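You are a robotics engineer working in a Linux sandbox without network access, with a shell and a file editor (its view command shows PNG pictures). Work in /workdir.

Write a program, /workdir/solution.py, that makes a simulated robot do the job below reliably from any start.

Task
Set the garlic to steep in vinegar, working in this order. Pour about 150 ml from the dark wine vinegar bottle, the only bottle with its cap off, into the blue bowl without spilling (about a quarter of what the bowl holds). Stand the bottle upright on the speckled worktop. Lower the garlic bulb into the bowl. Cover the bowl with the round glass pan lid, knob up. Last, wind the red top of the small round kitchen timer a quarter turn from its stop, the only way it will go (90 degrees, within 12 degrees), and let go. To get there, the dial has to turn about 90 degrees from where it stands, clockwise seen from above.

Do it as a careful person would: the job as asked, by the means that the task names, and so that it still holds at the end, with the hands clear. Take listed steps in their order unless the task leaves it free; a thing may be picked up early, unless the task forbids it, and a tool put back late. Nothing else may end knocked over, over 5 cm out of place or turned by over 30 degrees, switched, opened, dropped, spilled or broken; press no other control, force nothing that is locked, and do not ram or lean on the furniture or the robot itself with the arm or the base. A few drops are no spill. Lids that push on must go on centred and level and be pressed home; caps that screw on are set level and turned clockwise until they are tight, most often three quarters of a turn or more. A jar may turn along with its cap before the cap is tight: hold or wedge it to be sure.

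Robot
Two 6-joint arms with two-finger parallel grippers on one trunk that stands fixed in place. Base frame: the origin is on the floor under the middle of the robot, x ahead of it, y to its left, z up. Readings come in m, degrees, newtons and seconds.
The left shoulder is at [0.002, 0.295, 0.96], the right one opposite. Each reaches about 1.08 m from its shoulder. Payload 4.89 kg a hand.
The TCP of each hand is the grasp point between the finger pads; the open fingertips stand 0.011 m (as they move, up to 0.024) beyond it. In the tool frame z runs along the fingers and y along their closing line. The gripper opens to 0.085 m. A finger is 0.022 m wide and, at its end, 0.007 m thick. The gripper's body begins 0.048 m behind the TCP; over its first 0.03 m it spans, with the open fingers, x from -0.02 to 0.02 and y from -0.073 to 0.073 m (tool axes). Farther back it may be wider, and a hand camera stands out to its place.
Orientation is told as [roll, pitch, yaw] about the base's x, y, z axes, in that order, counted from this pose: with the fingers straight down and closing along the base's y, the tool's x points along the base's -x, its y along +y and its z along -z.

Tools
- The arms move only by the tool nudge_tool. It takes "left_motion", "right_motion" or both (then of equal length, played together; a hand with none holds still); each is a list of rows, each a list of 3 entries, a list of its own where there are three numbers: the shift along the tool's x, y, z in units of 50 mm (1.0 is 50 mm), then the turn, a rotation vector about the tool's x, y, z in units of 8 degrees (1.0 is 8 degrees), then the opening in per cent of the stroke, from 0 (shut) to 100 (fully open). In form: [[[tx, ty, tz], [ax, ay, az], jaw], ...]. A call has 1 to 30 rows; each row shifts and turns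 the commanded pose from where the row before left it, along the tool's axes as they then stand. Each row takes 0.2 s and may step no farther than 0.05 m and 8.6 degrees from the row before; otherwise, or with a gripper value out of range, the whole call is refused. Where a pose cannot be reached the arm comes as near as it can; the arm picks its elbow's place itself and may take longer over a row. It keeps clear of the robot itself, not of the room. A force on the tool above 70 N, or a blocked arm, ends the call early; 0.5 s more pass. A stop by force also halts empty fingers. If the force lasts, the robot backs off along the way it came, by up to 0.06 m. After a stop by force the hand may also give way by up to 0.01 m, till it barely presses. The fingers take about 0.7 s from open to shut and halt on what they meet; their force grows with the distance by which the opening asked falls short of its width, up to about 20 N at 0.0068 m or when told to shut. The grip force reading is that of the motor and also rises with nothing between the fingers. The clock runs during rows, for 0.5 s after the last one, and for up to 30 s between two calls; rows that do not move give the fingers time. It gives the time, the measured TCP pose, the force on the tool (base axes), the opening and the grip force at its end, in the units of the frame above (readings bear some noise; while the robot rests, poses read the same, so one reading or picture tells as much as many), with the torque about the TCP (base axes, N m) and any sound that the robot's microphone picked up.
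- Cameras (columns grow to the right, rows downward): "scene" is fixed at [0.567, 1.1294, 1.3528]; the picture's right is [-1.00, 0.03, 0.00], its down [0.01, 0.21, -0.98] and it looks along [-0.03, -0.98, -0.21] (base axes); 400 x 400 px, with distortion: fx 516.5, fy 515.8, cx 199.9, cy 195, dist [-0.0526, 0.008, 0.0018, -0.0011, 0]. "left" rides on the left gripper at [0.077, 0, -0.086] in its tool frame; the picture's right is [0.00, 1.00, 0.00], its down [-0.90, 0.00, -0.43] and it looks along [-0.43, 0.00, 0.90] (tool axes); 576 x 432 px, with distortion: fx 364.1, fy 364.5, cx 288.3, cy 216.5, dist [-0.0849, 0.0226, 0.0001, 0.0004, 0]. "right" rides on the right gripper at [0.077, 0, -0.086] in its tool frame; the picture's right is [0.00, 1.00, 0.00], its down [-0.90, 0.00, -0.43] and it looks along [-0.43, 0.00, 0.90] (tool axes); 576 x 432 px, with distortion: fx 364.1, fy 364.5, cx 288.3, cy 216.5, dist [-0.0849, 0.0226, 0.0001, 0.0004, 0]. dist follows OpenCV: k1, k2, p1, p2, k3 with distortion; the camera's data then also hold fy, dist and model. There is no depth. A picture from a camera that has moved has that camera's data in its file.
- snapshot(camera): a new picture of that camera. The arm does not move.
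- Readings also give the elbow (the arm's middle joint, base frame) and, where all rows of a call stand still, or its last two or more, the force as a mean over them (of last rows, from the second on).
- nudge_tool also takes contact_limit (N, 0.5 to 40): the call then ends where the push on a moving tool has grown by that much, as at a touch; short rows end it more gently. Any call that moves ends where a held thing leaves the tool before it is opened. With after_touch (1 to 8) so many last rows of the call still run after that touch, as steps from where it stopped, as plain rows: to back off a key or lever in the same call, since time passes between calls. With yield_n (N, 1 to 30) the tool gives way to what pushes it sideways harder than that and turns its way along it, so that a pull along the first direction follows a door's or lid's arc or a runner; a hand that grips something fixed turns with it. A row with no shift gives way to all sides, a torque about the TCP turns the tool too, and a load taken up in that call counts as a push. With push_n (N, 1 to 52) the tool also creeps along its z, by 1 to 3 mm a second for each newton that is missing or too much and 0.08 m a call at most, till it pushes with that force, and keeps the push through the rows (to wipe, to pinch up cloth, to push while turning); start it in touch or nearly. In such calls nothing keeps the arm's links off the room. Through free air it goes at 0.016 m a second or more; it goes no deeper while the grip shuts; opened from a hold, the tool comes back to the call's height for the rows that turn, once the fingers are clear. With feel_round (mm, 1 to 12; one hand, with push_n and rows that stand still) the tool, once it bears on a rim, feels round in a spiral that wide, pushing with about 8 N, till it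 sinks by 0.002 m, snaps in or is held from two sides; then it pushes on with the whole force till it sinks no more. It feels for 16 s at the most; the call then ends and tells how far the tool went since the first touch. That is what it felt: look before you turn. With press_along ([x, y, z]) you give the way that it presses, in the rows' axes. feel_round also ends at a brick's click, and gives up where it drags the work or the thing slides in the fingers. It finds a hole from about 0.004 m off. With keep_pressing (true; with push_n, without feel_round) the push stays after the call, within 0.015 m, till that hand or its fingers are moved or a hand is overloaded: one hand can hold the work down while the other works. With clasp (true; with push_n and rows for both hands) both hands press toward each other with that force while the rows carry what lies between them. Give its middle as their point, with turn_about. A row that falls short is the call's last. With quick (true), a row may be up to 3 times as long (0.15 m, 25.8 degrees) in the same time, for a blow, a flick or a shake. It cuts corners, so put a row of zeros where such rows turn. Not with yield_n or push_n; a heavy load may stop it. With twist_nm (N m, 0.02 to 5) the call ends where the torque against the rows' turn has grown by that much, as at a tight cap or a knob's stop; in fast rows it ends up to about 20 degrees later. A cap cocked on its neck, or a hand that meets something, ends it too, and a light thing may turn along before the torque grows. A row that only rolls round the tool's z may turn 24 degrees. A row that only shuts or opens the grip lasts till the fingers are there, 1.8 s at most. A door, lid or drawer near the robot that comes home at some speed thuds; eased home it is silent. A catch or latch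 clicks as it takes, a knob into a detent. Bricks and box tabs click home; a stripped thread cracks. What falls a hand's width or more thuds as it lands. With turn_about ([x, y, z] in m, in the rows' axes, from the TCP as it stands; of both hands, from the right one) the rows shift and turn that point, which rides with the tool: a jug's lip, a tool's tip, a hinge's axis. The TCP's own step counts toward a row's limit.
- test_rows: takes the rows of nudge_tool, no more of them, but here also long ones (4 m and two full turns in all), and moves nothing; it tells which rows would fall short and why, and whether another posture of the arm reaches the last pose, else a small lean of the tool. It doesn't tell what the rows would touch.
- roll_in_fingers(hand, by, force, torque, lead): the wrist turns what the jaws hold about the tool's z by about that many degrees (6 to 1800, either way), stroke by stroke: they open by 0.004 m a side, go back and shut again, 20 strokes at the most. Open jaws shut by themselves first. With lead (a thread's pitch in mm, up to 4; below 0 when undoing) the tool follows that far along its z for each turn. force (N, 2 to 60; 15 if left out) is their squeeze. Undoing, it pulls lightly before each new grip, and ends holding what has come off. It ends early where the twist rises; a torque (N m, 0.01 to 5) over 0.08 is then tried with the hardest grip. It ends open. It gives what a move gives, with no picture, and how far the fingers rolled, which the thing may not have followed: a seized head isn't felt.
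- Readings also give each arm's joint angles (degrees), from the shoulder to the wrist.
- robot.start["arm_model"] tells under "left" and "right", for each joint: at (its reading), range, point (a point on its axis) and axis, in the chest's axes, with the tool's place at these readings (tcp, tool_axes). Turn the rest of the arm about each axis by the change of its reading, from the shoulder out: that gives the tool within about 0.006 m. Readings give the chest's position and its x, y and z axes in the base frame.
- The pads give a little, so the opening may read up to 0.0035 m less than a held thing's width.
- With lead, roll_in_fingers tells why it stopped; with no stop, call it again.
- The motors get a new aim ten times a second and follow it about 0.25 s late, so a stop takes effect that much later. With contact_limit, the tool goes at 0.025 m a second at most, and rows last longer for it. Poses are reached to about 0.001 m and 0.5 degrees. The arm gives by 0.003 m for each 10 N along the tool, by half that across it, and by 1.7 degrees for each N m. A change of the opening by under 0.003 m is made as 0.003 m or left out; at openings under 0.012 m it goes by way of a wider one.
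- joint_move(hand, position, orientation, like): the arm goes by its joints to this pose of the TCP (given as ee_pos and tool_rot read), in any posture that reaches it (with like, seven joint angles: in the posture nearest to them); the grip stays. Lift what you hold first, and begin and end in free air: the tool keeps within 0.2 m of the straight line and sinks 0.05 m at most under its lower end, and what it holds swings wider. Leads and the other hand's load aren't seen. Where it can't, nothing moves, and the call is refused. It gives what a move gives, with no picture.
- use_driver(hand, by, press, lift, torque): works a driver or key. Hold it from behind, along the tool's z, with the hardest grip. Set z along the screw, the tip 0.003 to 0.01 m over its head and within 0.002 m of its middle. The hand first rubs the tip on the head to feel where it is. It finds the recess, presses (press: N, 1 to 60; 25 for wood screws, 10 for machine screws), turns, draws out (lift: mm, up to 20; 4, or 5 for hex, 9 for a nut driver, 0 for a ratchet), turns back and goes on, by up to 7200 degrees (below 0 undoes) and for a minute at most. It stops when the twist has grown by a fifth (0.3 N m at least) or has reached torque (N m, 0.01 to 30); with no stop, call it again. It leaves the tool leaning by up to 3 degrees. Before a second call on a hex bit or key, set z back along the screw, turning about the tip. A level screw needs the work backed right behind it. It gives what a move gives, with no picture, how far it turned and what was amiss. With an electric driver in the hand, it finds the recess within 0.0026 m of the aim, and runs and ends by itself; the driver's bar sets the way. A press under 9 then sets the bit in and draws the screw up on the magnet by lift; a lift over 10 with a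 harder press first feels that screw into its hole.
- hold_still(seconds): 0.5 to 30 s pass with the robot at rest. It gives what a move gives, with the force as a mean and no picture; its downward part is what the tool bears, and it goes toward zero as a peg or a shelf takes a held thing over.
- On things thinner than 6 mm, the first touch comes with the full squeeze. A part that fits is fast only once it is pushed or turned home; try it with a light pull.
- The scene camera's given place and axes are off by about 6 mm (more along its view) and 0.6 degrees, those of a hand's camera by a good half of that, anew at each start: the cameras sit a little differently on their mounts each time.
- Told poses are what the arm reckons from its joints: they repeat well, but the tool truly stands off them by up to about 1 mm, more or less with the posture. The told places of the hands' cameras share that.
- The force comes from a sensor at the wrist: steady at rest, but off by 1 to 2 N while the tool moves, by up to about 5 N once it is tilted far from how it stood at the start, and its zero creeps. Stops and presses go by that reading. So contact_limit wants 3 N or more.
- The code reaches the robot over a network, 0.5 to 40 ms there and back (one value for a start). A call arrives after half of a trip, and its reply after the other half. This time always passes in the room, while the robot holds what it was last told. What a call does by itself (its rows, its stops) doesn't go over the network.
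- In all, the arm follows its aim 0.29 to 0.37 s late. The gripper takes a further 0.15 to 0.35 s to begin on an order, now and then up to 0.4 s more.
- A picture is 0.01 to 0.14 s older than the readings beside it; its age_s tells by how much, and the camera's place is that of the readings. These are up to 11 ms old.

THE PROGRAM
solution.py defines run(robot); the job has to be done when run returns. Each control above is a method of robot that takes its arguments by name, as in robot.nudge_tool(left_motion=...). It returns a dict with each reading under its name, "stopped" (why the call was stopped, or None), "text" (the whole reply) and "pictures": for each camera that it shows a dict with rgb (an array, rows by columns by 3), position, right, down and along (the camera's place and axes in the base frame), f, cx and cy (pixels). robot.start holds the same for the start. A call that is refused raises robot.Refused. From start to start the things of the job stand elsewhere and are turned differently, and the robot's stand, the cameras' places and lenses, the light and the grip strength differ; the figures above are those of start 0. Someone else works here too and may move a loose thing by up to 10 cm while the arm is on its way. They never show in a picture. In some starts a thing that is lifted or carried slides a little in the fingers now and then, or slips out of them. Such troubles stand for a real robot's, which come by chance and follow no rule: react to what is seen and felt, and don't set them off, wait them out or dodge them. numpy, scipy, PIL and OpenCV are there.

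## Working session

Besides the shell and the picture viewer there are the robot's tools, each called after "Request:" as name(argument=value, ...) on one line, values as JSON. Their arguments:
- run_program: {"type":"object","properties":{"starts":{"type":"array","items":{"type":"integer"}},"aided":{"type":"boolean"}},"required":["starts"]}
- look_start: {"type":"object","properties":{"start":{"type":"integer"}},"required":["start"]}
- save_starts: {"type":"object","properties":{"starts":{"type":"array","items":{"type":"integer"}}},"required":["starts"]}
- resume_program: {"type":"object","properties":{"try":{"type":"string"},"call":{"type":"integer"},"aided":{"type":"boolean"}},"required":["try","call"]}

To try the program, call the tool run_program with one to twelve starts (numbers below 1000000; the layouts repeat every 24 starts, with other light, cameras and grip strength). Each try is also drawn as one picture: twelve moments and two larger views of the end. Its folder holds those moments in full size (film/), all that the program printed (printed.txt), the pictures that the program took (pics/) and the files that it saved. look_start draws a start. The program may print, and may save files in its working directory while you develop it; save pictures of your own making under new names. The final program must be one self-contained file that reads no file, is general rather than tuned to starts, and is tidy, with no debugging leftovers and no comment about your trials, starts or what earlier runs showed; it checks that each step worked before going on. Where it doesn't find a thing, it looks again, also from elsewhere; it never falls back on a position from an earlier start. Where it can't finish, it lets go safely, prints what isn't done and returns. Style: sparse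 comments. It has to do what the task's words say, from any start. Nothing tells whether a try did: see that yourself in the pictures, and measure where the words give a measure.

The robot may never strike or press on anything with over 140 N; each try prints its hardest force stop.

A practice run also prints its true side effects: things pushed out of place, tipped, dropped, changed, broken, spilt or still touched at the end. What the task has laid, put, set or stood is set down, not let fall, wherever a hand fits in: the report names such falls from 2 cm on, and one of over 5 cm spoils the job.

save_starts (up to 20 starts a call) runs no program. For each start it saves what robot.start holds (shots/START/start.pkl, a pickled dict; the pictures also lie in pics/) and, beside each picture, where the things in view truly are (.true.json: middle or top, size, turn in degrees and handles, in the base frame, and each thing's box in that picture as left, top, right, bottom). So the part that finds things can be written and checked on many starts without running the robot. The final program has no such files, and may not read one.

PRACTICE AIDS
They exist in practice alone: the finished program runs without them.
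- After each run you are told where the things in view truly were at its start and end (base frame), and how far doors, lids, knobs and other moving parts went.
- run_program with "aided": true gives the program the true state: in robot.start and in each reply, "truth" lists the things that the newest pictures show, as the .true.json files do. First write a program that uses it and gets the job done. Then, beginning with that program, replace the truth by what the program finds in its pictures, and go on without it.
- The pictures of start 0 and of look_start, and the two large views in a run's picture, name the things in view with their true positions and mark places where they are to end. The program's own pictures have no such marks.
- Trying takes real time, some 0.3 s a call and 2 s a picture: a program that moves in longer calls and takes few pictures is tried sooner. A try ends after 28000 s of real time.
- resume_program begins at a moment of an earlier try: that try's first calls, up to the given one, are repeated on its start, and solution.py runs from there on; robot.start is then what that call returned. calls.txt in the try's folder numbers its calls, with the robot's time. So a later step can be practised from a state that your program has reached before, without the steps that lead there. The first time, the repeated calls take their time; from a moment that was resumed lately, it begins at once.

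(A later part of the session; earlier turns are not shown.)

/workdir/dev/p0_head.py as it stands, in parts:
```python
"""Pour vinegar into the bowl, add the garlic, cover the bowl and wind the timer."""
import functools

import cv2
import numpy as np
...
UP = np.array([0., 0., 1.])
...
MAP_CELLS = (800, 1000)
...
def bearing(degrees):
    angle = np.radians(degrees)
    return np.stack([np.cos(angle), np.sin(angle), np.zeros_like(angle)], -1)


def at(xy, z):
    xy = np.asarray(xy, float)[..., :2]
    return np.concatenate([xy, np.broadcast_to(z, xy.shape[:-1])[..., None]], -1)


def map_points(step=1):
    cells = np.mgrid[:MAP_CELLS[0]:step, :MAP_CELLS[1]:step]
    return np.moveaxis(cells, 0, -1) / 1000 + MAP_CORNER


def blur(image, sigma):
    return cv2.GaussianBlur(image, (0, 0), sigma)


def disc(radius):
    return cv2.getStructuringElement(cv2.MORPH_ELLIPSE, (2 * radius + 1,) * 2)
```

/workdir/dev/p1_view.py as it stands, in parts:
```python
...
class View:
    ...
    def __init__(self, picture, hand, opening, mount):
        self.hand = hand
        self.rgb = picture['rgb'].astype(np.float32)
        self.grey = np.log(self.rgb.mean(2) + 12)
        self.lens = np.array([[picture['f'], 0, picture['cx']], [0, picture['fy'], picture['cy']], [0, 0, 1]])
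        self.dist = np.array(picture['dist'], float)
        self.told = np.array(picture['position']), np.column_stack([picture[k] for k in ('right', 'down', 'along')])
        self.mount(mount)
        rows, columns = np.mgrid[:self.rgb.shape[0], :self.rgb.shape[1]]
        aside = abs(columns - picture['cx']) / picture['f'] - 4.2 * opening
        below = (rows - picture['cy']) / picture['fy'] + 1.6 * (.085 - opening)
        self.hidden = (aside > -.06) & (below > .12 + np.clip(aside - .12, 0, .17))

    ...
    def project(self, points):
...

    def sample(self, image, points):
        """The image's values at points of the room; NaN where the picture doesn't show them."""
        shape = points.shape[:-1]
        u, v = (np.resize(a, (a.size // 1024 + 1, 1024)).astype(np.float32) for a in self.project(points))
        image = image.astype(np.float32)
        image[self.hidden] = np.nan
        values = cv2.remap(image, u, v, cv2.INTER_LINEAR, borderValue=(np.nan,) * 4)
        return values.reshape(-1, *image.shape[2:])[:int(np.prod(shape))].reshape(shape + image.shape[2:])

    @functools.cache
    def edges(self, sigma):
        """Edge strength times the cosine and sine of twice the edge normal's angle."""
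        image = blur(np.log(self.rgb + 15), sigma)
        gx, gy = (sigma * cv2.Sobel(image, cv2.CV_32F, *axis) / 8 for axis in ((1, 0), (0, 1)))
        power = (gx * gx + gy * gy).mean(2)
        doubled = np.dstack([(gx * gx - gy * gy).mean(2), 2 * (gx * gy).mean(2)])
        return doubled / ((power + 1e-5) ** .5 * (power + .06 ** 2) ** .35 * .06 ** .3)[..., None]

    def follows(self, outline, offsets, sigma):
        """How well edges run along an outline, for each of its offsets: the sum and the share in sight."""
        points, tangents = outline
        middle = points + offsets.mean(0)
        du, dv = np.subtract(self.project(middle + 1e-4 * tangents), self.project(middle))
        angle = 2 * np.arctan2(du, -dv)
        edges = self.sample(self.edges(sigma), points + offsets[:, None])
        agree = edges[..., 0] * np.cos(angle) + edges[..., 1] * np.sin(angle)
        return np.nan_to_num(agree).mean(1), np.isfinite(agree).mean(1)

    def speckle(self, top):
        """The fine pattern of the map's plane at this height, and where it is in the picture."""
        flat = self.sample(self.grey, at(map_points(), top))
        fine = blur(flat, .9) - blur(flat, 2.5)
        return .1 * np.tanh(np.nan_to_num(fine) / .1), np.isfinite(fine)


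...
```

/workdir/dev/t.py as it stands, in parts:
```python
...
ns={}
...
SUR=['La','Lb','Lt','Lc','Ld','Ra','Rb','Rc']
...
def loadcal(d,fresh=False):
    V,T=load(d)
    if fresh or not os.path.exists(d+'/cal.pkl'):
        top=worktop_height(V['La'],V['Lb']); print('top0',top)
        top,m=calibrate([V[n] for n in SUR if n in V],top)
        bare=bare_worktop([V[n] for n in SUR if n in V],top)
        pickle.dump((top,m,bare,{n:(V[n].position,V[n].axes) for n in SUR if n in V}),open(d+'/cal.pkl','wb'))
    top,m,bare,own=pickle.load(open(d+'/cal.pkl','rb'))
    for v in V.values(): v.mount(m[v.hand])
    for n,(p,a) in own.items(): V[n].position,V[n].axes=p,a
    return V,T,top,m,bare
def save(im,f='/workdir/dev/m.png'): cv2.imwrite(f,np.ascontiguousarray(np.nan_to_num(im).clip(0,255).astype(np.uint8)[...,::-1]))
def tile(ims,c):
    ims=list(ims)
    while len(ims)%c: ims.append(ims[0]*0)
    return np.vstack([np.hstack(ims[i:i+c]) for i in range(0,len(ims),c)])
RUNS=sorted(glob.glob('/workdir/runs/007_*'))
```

View /workdir/dev/m.png

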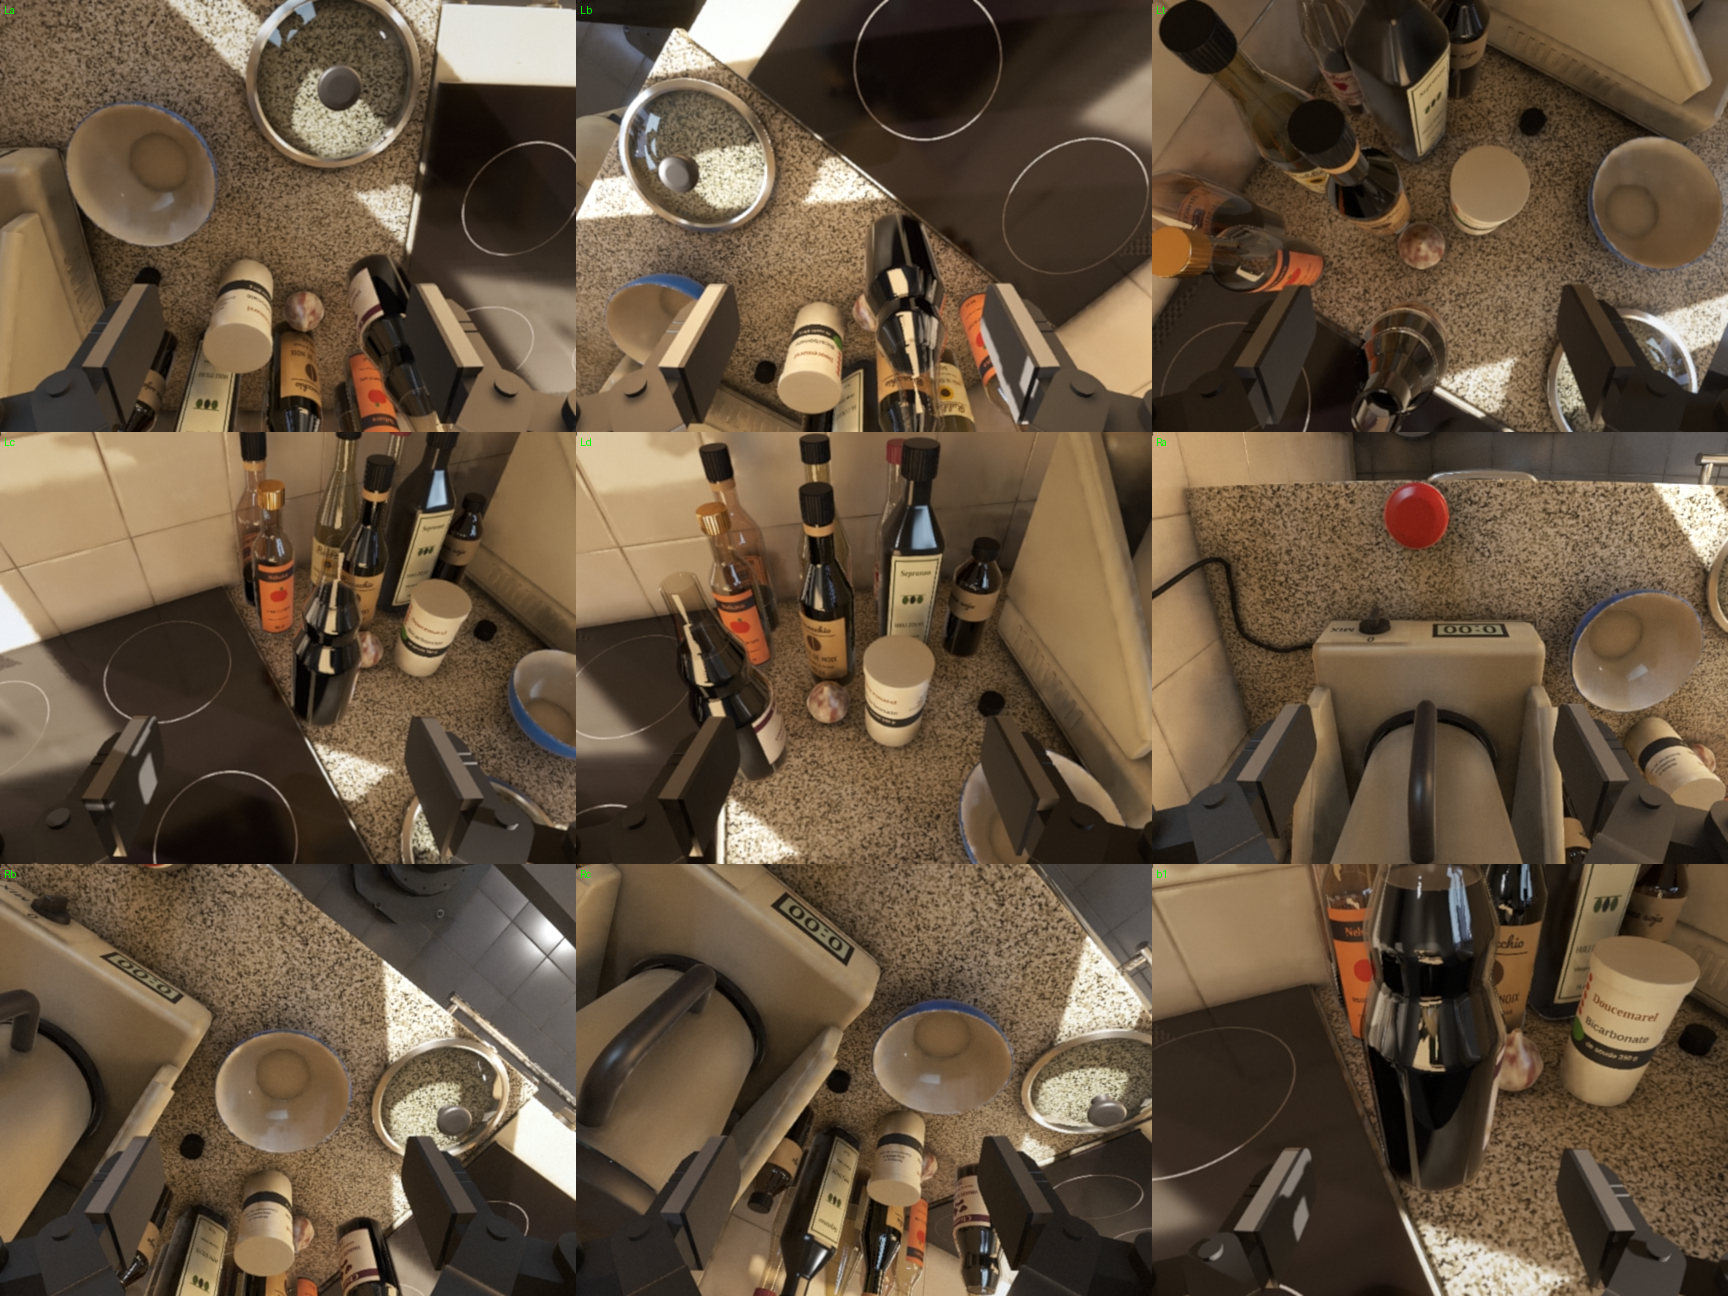

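```bash
cd /workdir/dev; cat > c5.py <<'E'
from t import *
D=[loadcal(d) for d in RUNS]
def bare_worktop(views, top, thr=.5, s=2.5, floor=2e-5):
    slopes=[np.gradient(view.speckle(top)[0]) for view in views]
    power=[blur(gx*gx+gy*gy,s) for gx,gy in slopes]
    votes=np.zeros(MAP_CELLS,np.uint8)
    for i,(ax,ay) in enumerate(slopes):
        for j,(bx,by) in enumerate(slopes[:i]):
            if np.linalg.norm(views[i].position-views[j].position)>.05:
                xx,yy,xy=blur(ax*bx,s),blur(ay*by,s),blur(ax*by+ay*bx,s)
                norm=np.sqrt((power[i]+floor)*(power[j]+floor))
                alike=(xx+yy)/norm; even=(xx+yy-np.hypot(xx-yy,xy))/norm
                agree=cv2.morphologyEx(((alike>thr)&(even>.1)).astype(np.uint8),cv2.MORPH_OPEN,disc(2))
                _,labels,stats,_=cv2.connectedComponentsWithStats(agree)
                votes+=(stats[:,cv2.CC_STAT_AREA]>300)[labels]&agree
    return votes
ims=[]
for V,T,top,m,bare in D:
    t=time.time(); votes=bare_worktop([V[n] for n in SUR],top,float(sys.argv[1])); print(time.time()-t)
    im=np.nan_to_num(V['Lt'].sample(V['Lt'].rgb,at(map_points(),top))); im[...,1]+=(votes>0)*70; im[...,2]+=(votes==1)*120; im=np.ascontiguousarray(im)
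    for n,r in [('garlic bulb',26),('wine vinegar bottle',39),('bicarbonate tub',34),('walnut oil bottle',31),('cider vinegar bottle',28),('cereal bowl',75)]:
        if n in T: c=((np.array(T[n]['centre'][:2])-MAP_CORNER)*1000).round().astype(int); cv2.circle(im,(int(c[1]),int(c[0])),r,(255,0,255),1)
    ims.append(im[200:670,420:940])
save(tile(ims,3))
E
python3 c5.py .6
```

```text
0.8683676719665527
0.7798275947570801
0.790557861328125
0.7850518226623535
0.763599157333374
0.7614951133728027
```

View /workdir/dev/m.png

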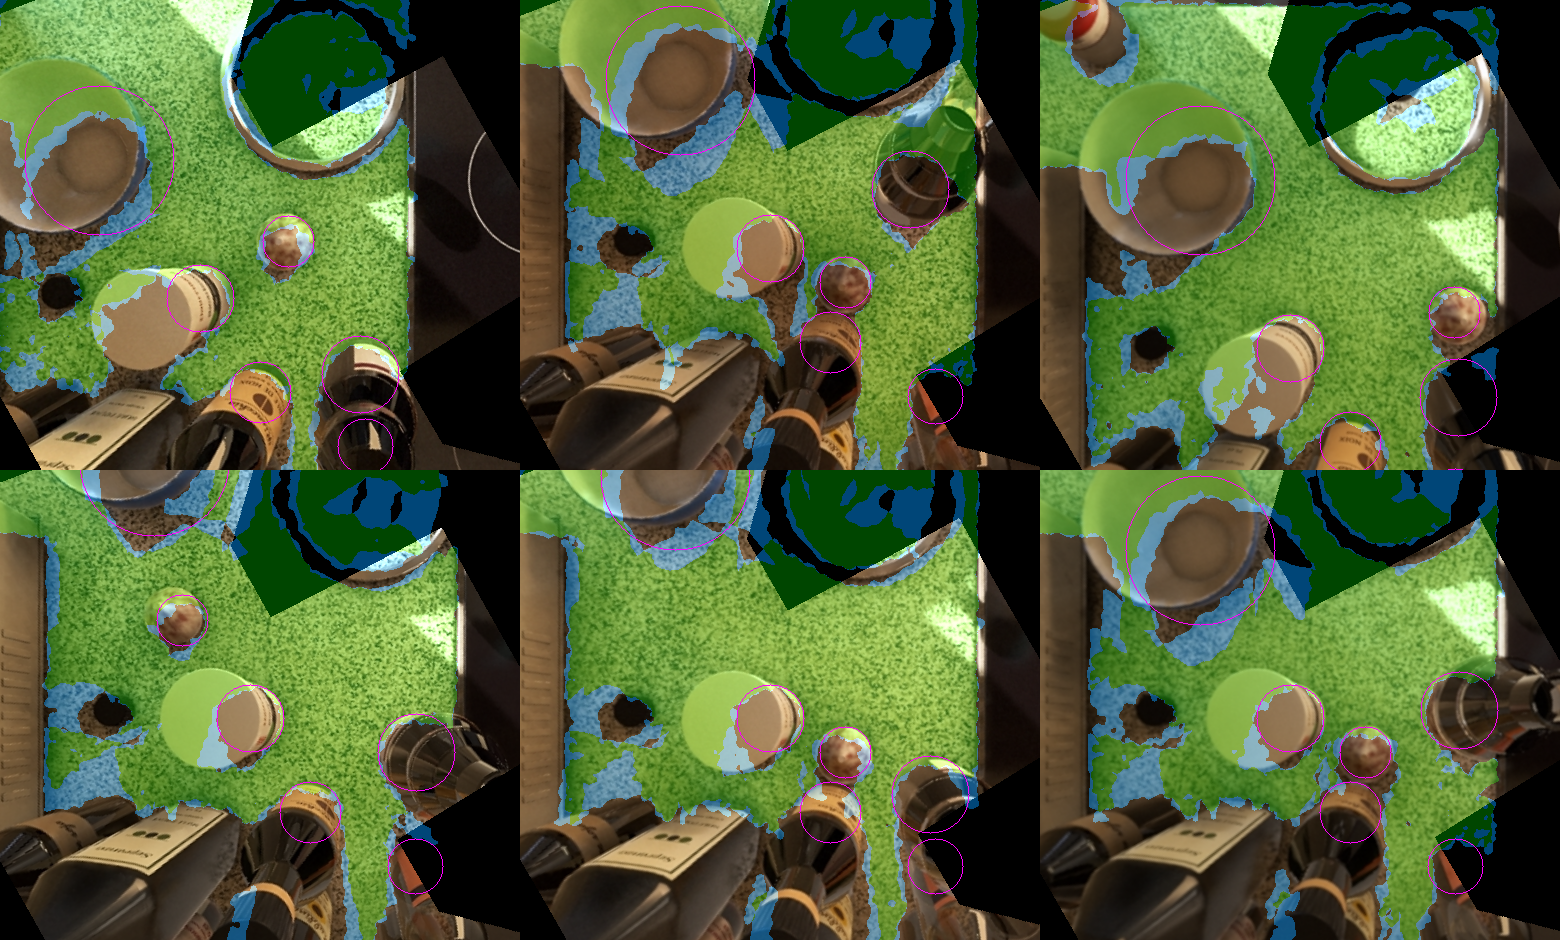

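```bash
cd /workdir/dev; python3 - <<'E'
import re
s=open('p1_view.py').read()
a=s.index('    def follows(self'); b=s.index('    def speckle(self')
s=s[:a]+'''    def follows(self, curves, sigma):
        """For each point of these curves, how well an edge of the picture runs along it."""
        u, v = self.project(curves)
        du, dv = np.gradient(u, axis=-1), np.gradient(v, axis=-1)
        edges = self.pixels(self.edges(sigma), u, v)
        return (edges[..., 0] * (dv * dv - du * du) - edges[..., 1] * 2 * du * dv) / (du * du + dv * dv + 1e-9)

'''+s[b:]
a=s.index('    def sample(self'); b=s.index('    @functools.cache')
s=s[:a]+'''    def pixels(self, image, u, v):
        """The image's values at these places; NaN outside it and on the fingers."""
        image = image.astype(np.float32)
        image[self.hidden] = np.nan
        block = (u.size // 1024 + 1, 1024)
        places = (np.resize(np.nan_to_num(a, nan=-9).astype(np.float32), block) for a in (u, v))
        values = cv2.remap(image, *places, cv2.INTER_LINEAR, borderValue=(np.nan,) * 4)
        return values.reshape(-1, *image.shape[2:])[:u.size].reshape(u.shape + image.shape[2:])

    def sample(self, image, points):
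        return self.pixels(image, *self.project(points))

'''+s[b:]
s=s.replace('''        self.grey = np.log(self.rgb.mean(2) + 12)
''','''        self.grey = np.log(self.rgb.mean(2) + 12)
        colour = np.log(blur(self.rgb, 1) + 12)
        self.colour = colour - np.median(colour[self.grey > np.median(self.grey)], axis=0)
''')
a=s.index('def bare_worktop')
s=s[:a]+'''def bare_cells(views, top):
    """For each view, the map cells in which it shows the same speckle as a view from another place."""
    slopes = [np.gradient(view.speckle(top)[0]) for view in views]
    power = [blur(gx * gx + gy * gy, 2.5) + 2e-5 for gx, gy in slopes]
    bare = np.zeros((len(views), *MAP_CELLS), np.uint8)
    for i, j in itertools.combinations(range(len(views)), 2):
        if np.linalg.norm(views[i].position - views[j].position) > .05:
            (ax, ay), (bx, by) = slopes[i], slopes[j]
            scale = np.sqrt(power[i] * power[j])
            xx, yy, xy = (blur(product, 2.5) / scale for product in (ax * bx, ay * by, ax * by + ay * bx))
            alike = (xx + yy > .6) & (xx + yy - np.hypot(xx - yy, xy) > .1)
            alike = cv2.morphologyEx(alike.astype(np.uint8), cv2.MORPH_OPEN, disc(2))
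            _, labels, stats, _ = cv2.connectedComponentsWithStats(alike)
            bare[[i, j]] |= (stats[:, cv2.CC_STAT_AREA] > 300)[labels] & alike
    return bare
'''
open('p1_view.py','w').write(s)
s=open('p0_head.py').read().replace('import functools\n','import functools\nimport itertools\n'); open('p0_head.py','w').write(s)
s=open('t.py').read().replace("bare=bare_worktop(","bare=bare_cells("); open('t.py','w').write(s)
E
cat > p2_find.py <<'E'


# The things of the job

def ring(feet, radius, height, count=48):
    return feet[..., None, :] + radius * bearing(np.arange(count) * 360 / count) + height * UP


def spheroid(feet, radius, half_height, height, eye):
    """The outline of a spheroid as seen from eye."""
    scale = np.array([radius, radius, half_height])
    centres = feet + height * UP
    sight = ((eye - centres) / scale)[:, None]
    distance = np.linalg.norm(sight, axis=-1, keepdims=True)
    across = np.cross(sight, [.01, 1, 0])
    across /= np.linalg.norm(across, axis=-1, keepdims=True)
    circle = bearing(np.arange(40) * 9)
    circle = circle[:, :1] * across + circle[:, 1:2] * np.cross(sight / distance, across)
    return centres[:, None] + scale * (circle * np.sqrt(1 - distance ** -2) + sight / distance ** 2)


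def flanks(feet, heights, radii, eye):
    """The two sides of an upright round body as seen from eye."""
    sight = (eye - feet)[:, None]
    cosine = (radii + np.gradient(radii, heights) * (sight[..., 2] - heights)) / np.hypot(sight[..., 0], sight[..., 1])
    spread = np.arccos(np.where(abs(cosine) < .9, cosine, np.nan))
    facing = np.arctan2(sight[..., 1], sight[..., 0])
    return [feet[:, None] + radii[:, None] * bearing(np.degrees(facing + side * spread)) + heights[:, None] * UP
            for side in (-1, 1)]


def ramp(value, low, high):
    return np.clip((value - low) / (high - low), 0, 1)


class Thing:
    """A round thing: its radius by height, its looks, and the middle of its foot once it is found."""

    name = heights = radii = foot = None

    def outline(self, feet, eye):
        raise NotImplementedError

    def tint(self, view, feet):
        raise NotImplementedError

    def likeness(self, views, feet, sigma):
        edge, tint, seen = np.zeros((3, len(feet)))
        for view in views:
            shown = np.isfinite(view.sample(view.grey, feet + self.heights[-1] / 3 * UP)) | (len(feet) < 2000)
            if shown.any():
                agree = np.hstack([view.follows(curve, sigma) for curve in self.outline(feet[shown], view.position)])
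                share = np.isfinite(agree).mean(1)
                colours = self.tint(view, feet[shown])
                edge[shown] += np.nan_to_num(agree).mean(1)
                tint[shown] += share * np.nansum(colours, 1) / (np.isfinite(colours).sum(1) + 1e-3)
                seen[shown] += share
        return edge / (seen + .25 * len(views) ** .5), tint / (seen + 1e-3)

    def best_fit(self, views, feet):
        """The foot near one of these places that fits the views best, and how well."""
        edge, tint = self.likeness(views, feet, 2.)
        rough = edge * tint
        fits = []
        for _ in range(3):
            foot = feet[rough.argmax()]
            rough[np.linalg.norm(feet - foot, axis=1) < .015] = -1
            for step, sigma in ((.0015, 1.2), (.0004, .8)):
                near = patch(foot, 3.5 * step, step)
                edge, tint = self.likeness(views, near, sigma)
                foot = near[edge.argmax()]
            fits.append((edge.max() * tint[edge.argmax()], foot))
            if DEBUG: print('     ',self.name,foot,edge.max().round(2),tint[edge.argmax()].round(2))
        return max(fits, key=lambda fit: fit[0])

    def gap(self, points, foot=None):
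        """The distance of points from the thing, below zero inside it."""
        offset = points - (self.foot if foot is None else foot)
        aside = np.hypot(offset[..., 0], offset[..., 1]) - np.interp(offset[..., 2], self.heights, self.radii)
        above = offset[..., 2] - self.heights[-1]
        return np.hypot(np.maximum(aside, 0), np.maximum(above, 0)) + np.minimum(np.maximum(aside, above), 0)


def patch(centre, reach, step):
    """Points of a level grid within reach of a centre."""
    line = np.arange(-(reach // step), reach // step + 1) * step
    grid = at(np.stack(np.meshgrid(line, line), -1).reshape(-1, 2), 0.)
    return centre + grid[np.linalg.norm(grid, axis=1) <= reach]


def toward(feet, eye):
    level = at(eye - feet, 0.)
    return (level / np.linalg.norm(level, axis=-1, keepdims=True))[:, None]


class Bottle(Thing):
    name = 'bottle'
    heights, radii = (0, .113, .15, .17, .22, .253), (.039, .039, .0275, .029, .013, .013)

    def outline(self, feet, eye):
        heights = np.linspace(.006, .25, 50)
        base = ring(feet, .038, .002, 60)
        base[((base - feet[:, None]) * toward(feet, eye)).sum(-1) < .008] = np.nan
        return [*flanks(feet, heights, np.interp(heights, self.heights, self.radii), eye), base,
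                ring(feet, .0125, .253, 16)]

    def tint(self, view, feet):
        unlabelled = np.concatenate([ring(feet, .02, height, 8) for height in (.015, .13, .15, .165)], 1)
        return view.sample(ramp(view.colour.mean(2), -.6, -1.1), unlabelled)


class Bowl(Thing):
    name = 'bowl'
    heights, radii = (0, .03, .068), (.045, .066, .075)

    def outline(self, feet, eye):
        return [ring(feet, .0725, .070, 72)]

    def tint(self, view, feet):
        blue = ramp(view.colour[..., 2] - view.colour[..., 0], .2, .5)
        wall = np.nan_to_num(view.sample(blue, ring(feet, .074, .062))).mean(1, keepdims=True)
        return .5 + .5 * ramp(wall, 0, .15)


class Lid(Thing):
    name = 'lid'
    heights, radii = (0, .012, .036, .04, .058), (.09, .09, .045, .022, .022)

    def outline(self, feet, eye):
        return [ring(feet, .079, .0105), ring(feet, .09, .009), spheroid(feet, .02, .006, .054, eye)]

    def tint(self, view, feet):
        return np.ones((len(feet), 1))


class Garlic(Thing):
    name = 'garlic'
    heights, radii = (0, .02, .04, .056), (.02, .028, .02, .006)

    def outline(self, feet, eye):
        return [spheroid(feet, .0272, .022, .02, eye)]

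    def tint(self, view, feet):
        red, green, blue = np.moveaxis(view.colour, -1, 0)
        pink = ramp(red + blue - 2 * green, -.02, .08) * ramp(green, -1.3, -.8) * ramp(red - green, .9, .6)
        return view.sample(pink, np.concatenate([ring(feet, radius, .022, 10) for radius in (.008, .017)], 1))


class Timer(Thing):
    name = 'timer'
    heights, radii = (0, .057), (.033, .032)

    def outline(self, feet, eye):
        return [spheroid(feet, .0302, .005, .052, eye)]

    def tint(self, view, feet):
        red = ramp(view.colour[..., 0] - view.colour[..., 1], .4, .8)
        return view.sample(red, np.concatenate([ring(feet, radius, .055, 10) for radius in (.01, .022)], 1))
DEBUG=0
E
cat > c6.py <<'E'
from t import *
import t as tt
tt.ns['DEBUG']=1
NM={Bottle:'wine vinegar bottle',Bowl:'cereal bowl',Lid:'saucepan lid',Garlic:'garlic bulb',Timer:'dial'}
for d in RUNS:
    V,T,top,m,bare=loadcal(d,len(sys.argv)>2)
    print(d,top)
    for C in NM:
        if sys.argv[1]!='all' and C.name!=sys.argv[1]: continue
        feet=at(map_points(5).reshape(-1,2),top); feet=feet[(feet[:,0]>.36)&(feet[:,0]<1)&(feet[:,1]>-.65)&(feet[:,1]<.22)]
        t0=time.time(); s,f=C().best_fit([V[n] for n in SUR],feet)
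        print('  ',C.name,round(s,2),'err',((f[:2]-T[NM[C]]['centre'][:2])*1e3).round(1),round(time.time()-t0,1))
E
python3 c6.py all fresh 2>&1 | head -70
```

```text
top0 0.9372272727272727
/workdir/runs/007_start10 0.9440815337173795
      bottle [0.8604 0.0619 0.9441] 0.57 0.59
      bottle [0.8697 0.0623 0.9441] 0.38 0.59
      bottle [0.8507 0.0615 0.9441] 0.42 0.61
   bottle 0.34 err [6.4 1.9] 2.2
      bowl [ 0.6407 -0.2019  0.9441] 0.91 0.96
      bowl [0.5623 0.0546 0.9441] 0.25 0.62
      bowl [ 0.6369 -0.2093  0.9441] 0.31 0.87
   bowl 0.87 err [ 0.7 -0.9] 0.8
      lid [0.5624 0.0127 0.9441] 0.83 1.0
      lid [0.5672 0.0026 0.9441] 0.31 1.0
      lid [0.5526 0.0126 0.9441] 0.3 1.0
   lid 0.83 err [ 0.4 -0.3] 1.1
      garlic [ 0.7219 -0.0128  0.9441] 0.7 0.7
      garlic [0.3712 0.1061 0.9441] 0.16 0.85
      garlic [0.5504 0.1284 0.9441] 0.18 0.48
   garlic 0.49 err [ 0.9 -0.8] 0.5
      timer [ 0.4765 -0.3315  0.9441] 0.85 0.94
      timer [ 0.4904 -0.3317  0.9441] 0.18 0.78
      timer [ 0.4765 -0.3393  0.9441] 0.25 0.9
   timer 0.81 err [-0.5 -0.5] 0.5
top0 0.9516206896551725
/workdir/runs/007_start12 0.9441495114823558
      bottle [0.6685 0.0911 0.9441] 0.4 0.49
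      bottle [ 0.952  -0.15    0.9441] 0.29 0.39
      bottle [ 0.9277 -0.1404  0.9441] 0.25 0.37
   bottle 0.2 err [-0.5  1.1] 2.1
      bowl [ 0.56   -0.1404  0.9441] 0.79 1.0
      bowl [0.5047 0.0708 0.9441] 0.25 0.7
      bowl [ 0.4839 -0.015   0.9441] 0.25 0.79
   bowl 0.78 err [ 0.  -0.4] 0.8
      lid [0.5008 0.0396 0.9441] 0.84 1.0
      lid [0.5023 0.0513 0.9441] 0.33 1.0
      lid [0.5054 0.028  0.9441] 0.29 1.0
   lid 0.84 err [ 0.8 -0.4] 1.1
      garlic [0.8772 0.1161 0.9441] 0.32 0.83
      garlic [0.7626 0.0239 0.9441] 0.44 0.63
      garlic [0.9504 0.1361 0.9441] 0.28 0.42
   garlic 0.28 err [ 0.6 -1.1] 0.5
      timer [ 0.4231 -0.2154  0.9441] 0.88 0.96
      timer [ 0.4153 -0.2173  0.9441] 0.25 0.93
      timer [ 0.4188 -0.2274  0.9441] 0.25 0.78
   timer 0.85 err [ 0.1 -0.4] 0.5
top0 0.9440500000000001
/workdir/runs/007_start15 0.9439962093649061
      bottle [0.8819 0.1188 0.944 ] 0.51 0.65
      bottle [ 0.9366 -0.1981  0.944 ] 0.23 0.58
      bottle [0.8893 0.1235 0.944 ] 0.43 0.55
   bottle 0.33 err [4.9 0.8] 2.2
      bowl [ 0.6607 -0.1396  0.944 ] 0.82 1.0
      bowl [0.5616 0.053  0.944 ] 0.3 0.71
      bowl [ 0.6588 -0.1288  0.944 ] 0.25 0.82
   bowl 0.81 err [0.7 0.4] 0.8
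      lid [0.5781 0.0585 0.944 ] 0.81 1.0
      lid [0.5826 0.0476 0.944 ] 0.35 1.0
      lid [0.5773 0.0705 0.944 ] 0.37 1.0
   lid 0.81 err [0.1 0.5] 1.1
      garlic [0.7924 0.1143 0.944 ] 0.71 0.71
      garlic [0.7788 0.1158 0.944 ] 0.27 0.63
      garlic [0.7873 0.1053 0.944 ] 0.2 0.82
   garlic 0.5 err [0.4 0.3] 0.6
      timer [ 0.5139 -0.2393  0.944 ] 0.97 0.91
      timer [ 0.5116 -0.2292  0.944 ] 0.31 0.78
      timer [ 0.5057 -0.2385  0.944 ] 0.3 0.84
   timer 0.88 err [-0.1  0.7] 0.5
top0 0.9440116279069768
/workdir/runs/007_start18 0.9440672644508407
      bottle [0.7646 0.1169 0.9441] 0.43 0.38
      bottle [ 0.9531 -0.1511  0.9441] 0.3 0.4
```

```bash
cd /workdir/dev; cat > c7.py <<'E'
from t import *
ims=[]
for d,n in [(RUNS[0],'Lc'),(RUNS[0],'b0'),(RUNS[0],'b1'),(RUNS[1],'Lc'),(RUNS[2],'Ld'),(RUNS[3],'b1'),(RUNS[3],'Lb'),(RUNS[4],'Lt')]:
    V,T,top,m,bare=loadcal(d); v=V[n]; f=at(T['wine vinegar bottle']['centre'],top)[None]
    print(T['wine vinegar bottle']['centre'],T['wine vinegar bottle'].get('size'))
    im=cv2.resize(255*(v.rgb/255)**.6,None,fx=3,fy=3,interpolation=cv2.INTER_CUBIC); U=[]
    for c in Bottle().outline(f,v.position):
        u,w=v.project(c[0])
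        for a,b in zip(u,w):
            if np.isfinite(a+b) and abs(a)<1000: cv2.circle(im,(int(a*3+1.5),int(b*3+1.5)),1,(0,255,0),-1); U.append((a*3,b*3))
    c=np.median(U,0).astype(int); im=cv2.copyMakeBorder(im,600,600,600,600,0)
    ims.append(im[c[1]+600-350:c[1]+600+350,c[0]+600-220:c[0]+600+220])
save(tile(ims,4))
E
python3 c7.py
```

```text
[0.854, 0.06, 1.071] [0.078, 0.078, 0.253]
[0.854, 0.06, 1.071] [0.078, 0.078, 0.253]
[0.854, 0.06, 1.071] [0.078, 0.078, 0.253]
[0.669, 0.09, 1.071] [0.078, 0.078, 0.253]
[0.877, 0.118, 1.071] [0.078, 0.078, 0.253]
[0.762, 0.116, 1.071] [0.078, 0.078, 0.253]
[0.762, 0.116, 1.071] [0.078, 0.078, 0.253]
[0.804, 0.11, 1.071] [0.078, 0.078, 0.253]
```

View /workdir/dev/m.png

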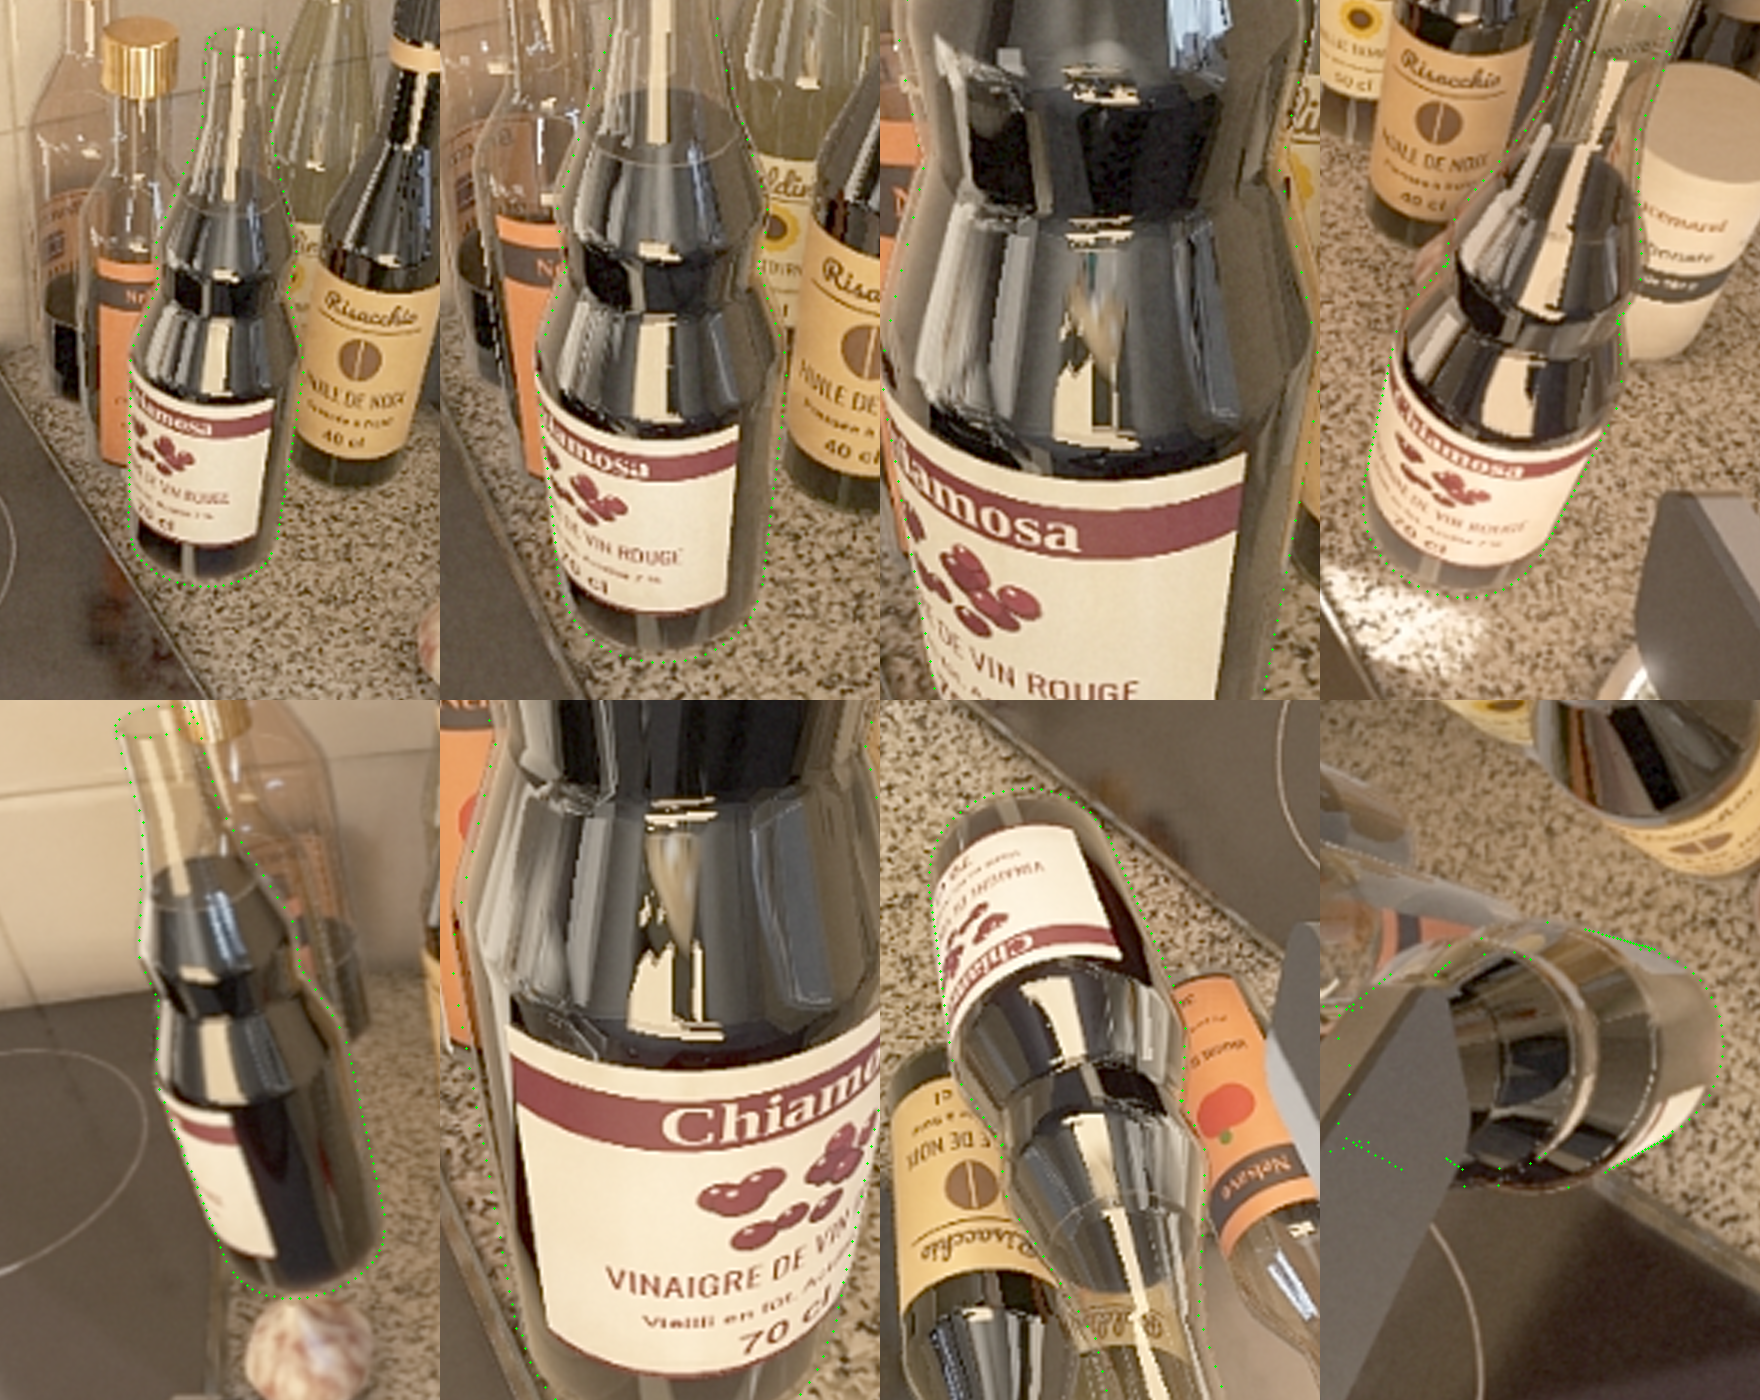

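```bash
cd /workdir/dev; cat > c8.py <<'E'
from t import *
D=[loadcal(d) for d in RUNS]
rs=np.arange(.008,.044,.001); hs=np.arange(0,.262,.001)
S=np.zeros((len(hs),len(rs))); N=S*0+1e-6
hh=np.linspace(.004,.252,63); dr=np.arange(-.005,.0051,.0005); F=np.zeros((len(dr),len(hh))); FN=F*0+1e-6
for V,T,top,m,bare in D:
    f=at(T['wine vinegar bottle']['centre'],top)
    for n in ['Lc','Ld','b0','b1','Lb','La']:
        v=V[n]; e=v.position-f; a=np.degrees(np.arctan2(e[1],e[0]))+np.linspace(-70,70,25)
        P=f+rs[None,:,None,None]*bearing(a)[None,None]+hs[:,None,None,None]*UP
        g=v.follows(P,1.); S+=np.nansum(g,-1); N+=np.isfinite(g).sum(-1)
        for k,d in enumerate(dr):
            for c in flanks(f[None],hh,np.interp(hh,Bottle.heights,Bottle.radii)+d,v.position):
                g=v.follows(c,1.)[0]; F[k]+=np.nan_to_num(g); FN[k]+=np.isfinite(g)
S/=N; pk=(S==ndimage.maximum_filter(S,5))
print(sorted([(round(float(S[i,j]),2),round(float(rs[j]),4),round(float(hs[i]),4)) for i,j in zip(*np.nonzero(pk))],reverse=True)[:14])
F/=FN
for j in range(0,63,2): print(round(hh[j],3),round(np.interp(hh[j],Bottle.heights,Bottle.radii)+dr[F[:,j].argmax()],4),F[:,j].max().round(2),end=' | ')
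E
python3 c8.py
```

```text
[(1.13, 0.038, 0.117), (0.98, 0.038, 0.032), (0.91, 0.035, 0.005), (0.82, 0.038, 0.11), (0.72, 0.038, 0.099), (0.63, 0.027, 0.171), (0.47, 0.023, 0.149), (0.43, 0.009, 0.158), (0.3, 0.037, 0.065), (0.3, 0.008, 0.139), (0.21, 0.039, 0.061), (0.2, 0.036, 0.056), (0.15, 0.028, 0.045), (0.13, 0.039, 0.082)]
0.004 0.036 0.87 | 0.012 0.036 0.63 | 0.02 0.0365 0.74 | 0.028 0.0385 0.78 | 0.036 0.039 0.84 | 0.044 0.039 0.82 | 0.052 0.039 0.78 | 0.06 0.0395 0.76 | 0.068 0.0395 0.74 | 0.076 0.039 0.76 | 0.084 0.0395 0.68 | 0.092 0.0365 0.67 | 0.1 0.0365 0.8 | 0.108 0.0355 0.92 | 0.116 0.0331 0.84 | 0.124 0.0351 0.91 | 0.132 0.0326 0.88 | 0.14 0.0291 0.78 | 0.148 0.0266 0.73 | 0.156 0.0244 0.98 | 0.164 0.0251 0.87 | 0.172 0.0264 0.9 | 0.18 0.0238 1.01 | 0.188 0.0212 0.85 | 0.196 0.0182 0.95 | 0.204 0.0161 0.63 | 0.212 0.0131 0.58 | 0.22 0.0125 0.59 | 0.228 0.0115 0.63 | 0.236 0.009 0.63 | 0.244 0.0095 0.66 | 0.252 0.0085 0.45 | 
```

```bash
cd /workdir/dev; python3 - <<'E'
s=open('p2_find.py').read()
a=s.index("        heights = np.linspace(.006"); b=s.index("    def tint(self, view, feet):\n        unlabelled")
s=s[:a]+'''        heights = np.linspace(.006, .2, 40)
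        radii = np.interp(heights, (0, .03, .085, .118, .152, .172, .2), (.036, .039, .039, .0365, .0248, .0264, .017))
        arcs = [front_arc(feet, radius, height, eye)
                for radius, height in ((.035, .005), (.038, .032), (.038, .117), (.038, .117), (.027, .171))]
        return flanks(feet, heights, radii, eye) + arcs

'''+s[b:]
s=s.replace('''def spheroid(feet''','''def front_arc(feet, radius, height, eye):
    facing = np.degrees(np.arctan2(eye[1] - feet[:, 1:2], eye[0] - feet[:, :1]))
    return feet[:, None] + radius * bearing(facing + np.linspace(-75, 75, 18)) + height * UP


def spheroid(feet''')
a=s.index("def toward("); b=s.index("class Bottle")
s=s[:a]+s[b:]
s=s.replace("for height in (.015, .13, .15, .165)]","for height in (.02, .11, .13, .15)]").replace("ramp(view.colour.mean(2), -.6, -1.1)","ramp(view.colour.mean(2), -.4, -.9)")
open('p2_find.py','w').write(s)
E
python3 c6.py bottle; python3 c6.py garlic
```

```text
/workdir/runs/007_start10 0.9440815337173795
      bottle [0.8546 0.0604 0.9441] 0.78 0.64
      bottle [0.5588 0.1896 0.9441] 0.14 0.95
      bottle [ 0.8943 -0.0481  0.9441] 0.26 0.51
   bottle 0.5 err [0.6 0.4] 2.1
/workdir/runs/007_start12 0.9441495114823558
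      bottle [0.6689 0.0896 0.9441] 0.66 0.63
      bottle [ 0.9447 -0.1454  0.9441] 0.22 0.56
      bottle [0.6603 0.0973 0.9441] 0.26 0.63
   bottle 0.41 err [-0.1 -0.4] 2.1
/workdir/runs/007_start15 0.9439962093649061
      bottle [0.8781 0.1196 0.944 ] 0.55 0.74
      bottle [ 0.9476 -0.203   0.944 ] 0.18 0.7
      bottle [0.6069 0.1981 0.944 ] 0.16 0.77
   bottle 0.41 err [1.1 1.6] 2.2
/workdir/runs/007_start18 0.9440672644508407
      bottle [0.7615 0.1146 0.9441] 0.76 0.51
      bottle [ 0.8415 -0.0019  0.9441] 0.25 0.56
      bottle [0.5511 0.1993 0.9441] 0.18 0.87
   bottle 0.39 err [-0.5 -1.4] 2.1
/workdir/runs/007_start3 0.9443452342741376
      bottle [0.8046 0.1107 0.9443] 0.69 0.63
      bottle [ 0.9481 -0.1443  0.9443] 0.26 0.55
      bottle [0.5526 0.1985 0.9443] 0.19 0.8
   bottle 0.44 err [0.6 0.7] 2.1
/workdir/runs/007_start5 0.9457568679509376
      bottle [0.7196 0.1196 0.9458] 0.57 0.62
      bottle [ 0.8489 -0.1793  0.9458] 0.16 0.61
      bottle [0.548  0.2015 0.9458] 0.18 0.83
   bottle 0.35 err [-0.4  0.6] 2.2
/workdir/runs/007_start10 0.9440815337173795
      garlic [ 0.7219 -0.0128  0.9441] 0.7 0.7
      garlic [0.3712 0.1061 0.9441] 0.16 0.85
      garlic [0.5504 0.1284 0.9441] 0.18 0.48
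   garlic 0.49 err [ 0.9 -0.8] 0.9
/workdir/runs/007_start12 0.9441495114823558
      garlic [0.8772 0.1161 0.9441] 0.32 0.83
      garlic [0.7626 0.0239 0.9441] 0.44 0.63
      garlic [0.9504 0.1361 0.9441] 0.28 0.42
   garlic 0.28 err [ 0.6 -1.1] 1.0
/workdir/runs/007_start15 0.9439962093649061
      garlic [0.7924 0.1143 0.944 ] 0.71 0.71
      garlic [0.7788 0.1158 0.944 ] 0.27 0.63
      garlic [0.7873 0.1053 0.944 ] 0.2 0.82
   garlic 0.5 err [0.4 0.3] 0.9
/workdir/runs/007_start18 0.9440672644508407
      garlic [ 0.6307 -0.1189  0.9441] 0.58 0.62
      garlic [0.4485 0.1997 0.9441] 0.22 0.68
      garlic [0.763  0.1162 0.9441] 0.29 0.45
   garlic 0.36 err [ 0.7 -0.9] 1.0
/workdir/runs/007_start3 0.9443452342741376
      garlic [0.7631 0.0242 0.9443] 0.78 0.7
      garlic [ 0.3589 -0.1162  0.9443] 0.18 0.72
      garlic [0.7557 0.0254 0.9443] 0.2 0.74
   garlic 0.54 err [ 1.1 -0.8] 0.9
/workdir/runs/007_start5 0.9457568679509376
      garlic [0.7619 0.0254 0.9458] 0.54 0.63
      garlic [0.8757 0.1169 0.9458] 0.28 0.87
      garlic [0.9449 0.1411 0.9458] 0.32 0.41
   garlic 0.34 err [-0.1  0.4] 0.9
```

```bash
cd /workdir/dev; cat > c9.py <<'E'
from t import *
ims=[]
for d in RUNS+['/workdir/runs/006_start1']:
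    V,T,top,m,bare=loadcal(d)
    for n in ['La','Lt','Ld','Lc']:
        if n not in V: ims.append(np.zeros((200,200,3))); continue
        v=V[n]; f=at(T['garlic bulb']['centre'],top)
        u,w=v.project(f+.022*UP); P=patch(f+.025*UP,.016,.002); c=v.sample(v.colour,P)
        if n in('Lt','Ld'): print(d[-8:],n,'r-g',np.nanpercentile(c[:,0]-c[:,1],[10,50,90]).round(2),'b-g',np.nanpercentile(c[:,2]-c[:,1],[10,50,90]).round(2),'g',np.nanpercentile(c[:,1],[10,50,90]).round(2), 'ref', np.median(np.log(v.rgb+12)[v.grey>np.median(v.grey)],0).round(2))
        ims.append(cv2.resize(cv2.getRectSubPix(v.rgb,(80,80),(float(u),float(w))),(200,200),interpolation=cv2.INTER_CUBIC))
    v=V['Lc']; c=v.sample(v.colour,patch(at(T['cider vinegar bottle']['centre'],top+.06),.012,.002)); print('   cider',np.nanmedian(c[:,0]-c[:,1]).round(2),np.nanmedian(c[:,2]-c[:,1]).round(2))
save(tile(ims,8))
E
python3 c9.py 2>&1 | grep -v Warn
```

```text
_start10 Lt r-g [-0.03  0.08  0.2 ] b-g [-0.14 -0.04  0.02] g [-0.29  0.13  0.49] ref [4.96 4.77 4.5 ]
_start10 Ld r-g [-0.02  0.03  0.11] b-g [0.06 0.1  0.21] g [-0.19  0.1   0.25] ref [5.11 4.93 4.58]
   cider 0.06 -0.05
_start12 Lt r-g [0.02 0.09 0.21] b-g [-0.2  -0.02  0.08] g [-0.65 -0.26  0.04] ref [4.93 4.65 4.33]
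_start12 Ld r-g [-0.07  0.02  0.14] b-g [0.07 0.15 0.31] g [-0.45 -0.24 -0.02] ref [5.2  4.93 4.53]
   cider 0.78 -0.29
_start15 Lt r-g [0.   0.08 0.18] b-g [-0.14 -0.04  0.06] g [-0.35  0.14  0.51] ref [4.84 4.62 4.37]
_start15 Ld r-g [-0.04  0.05  0.13] b-g [-0.    0.09  0.21] g [-0.22  0.19  0.35] ref [5.04 4.84 4.53]
   cider -0.03 0.06
_start18 Lt r-g [0.   0.09 0.2 ] b-g [-0.09 -0.04 -0.01] g [-0.41  0.03  0.37] ref [4.96 4.75 4.45]
_start18 Ld r-g [0.04 0.08 0.19] b-g [-0.    0.01  0.02] g [-0.24  0.    0.12] ref [5.12 4.93 4.6 ]
   cider 0.71 -0.34
7_start3 Lt r-g [0.   0.1  0.23] b-g [-0.22 -0.02  0.03] g [-0.46  0.03  0.38] ref [5.   4.79 4.48]
7_start3 Ld r-g [-0.01  0.03  0.15] b-g [0.05 0.1  0.23] g [-0.25  0.03  0.22] ref [5.16 4.96 4.61]
   cider -0.03 0.08
7_start5 Lt r-g [0.02 0.11 0.23] b-g [-0.21 -0.05  0.03] g [-0.62 -0.11  0.25] ref [4.86 4.64 4.36]
7_start5 Ld r-g [-0.03  0.04  0.13] b-g [0.01 0.08 0.23] g [-0.38 -0.04  0.1 ] ref [5.1  4.9  4.57]
   cider 0.81 -0.26
top0 0.9369289340101522
6_start1 Ld r-g [-0.04  0.04  0.15] b-g [-0.06  0.04  0.11] g [-0.37  0.13  0.42] ref [5.12 4.84 4.47]
   cider 0.75 -0.31
```

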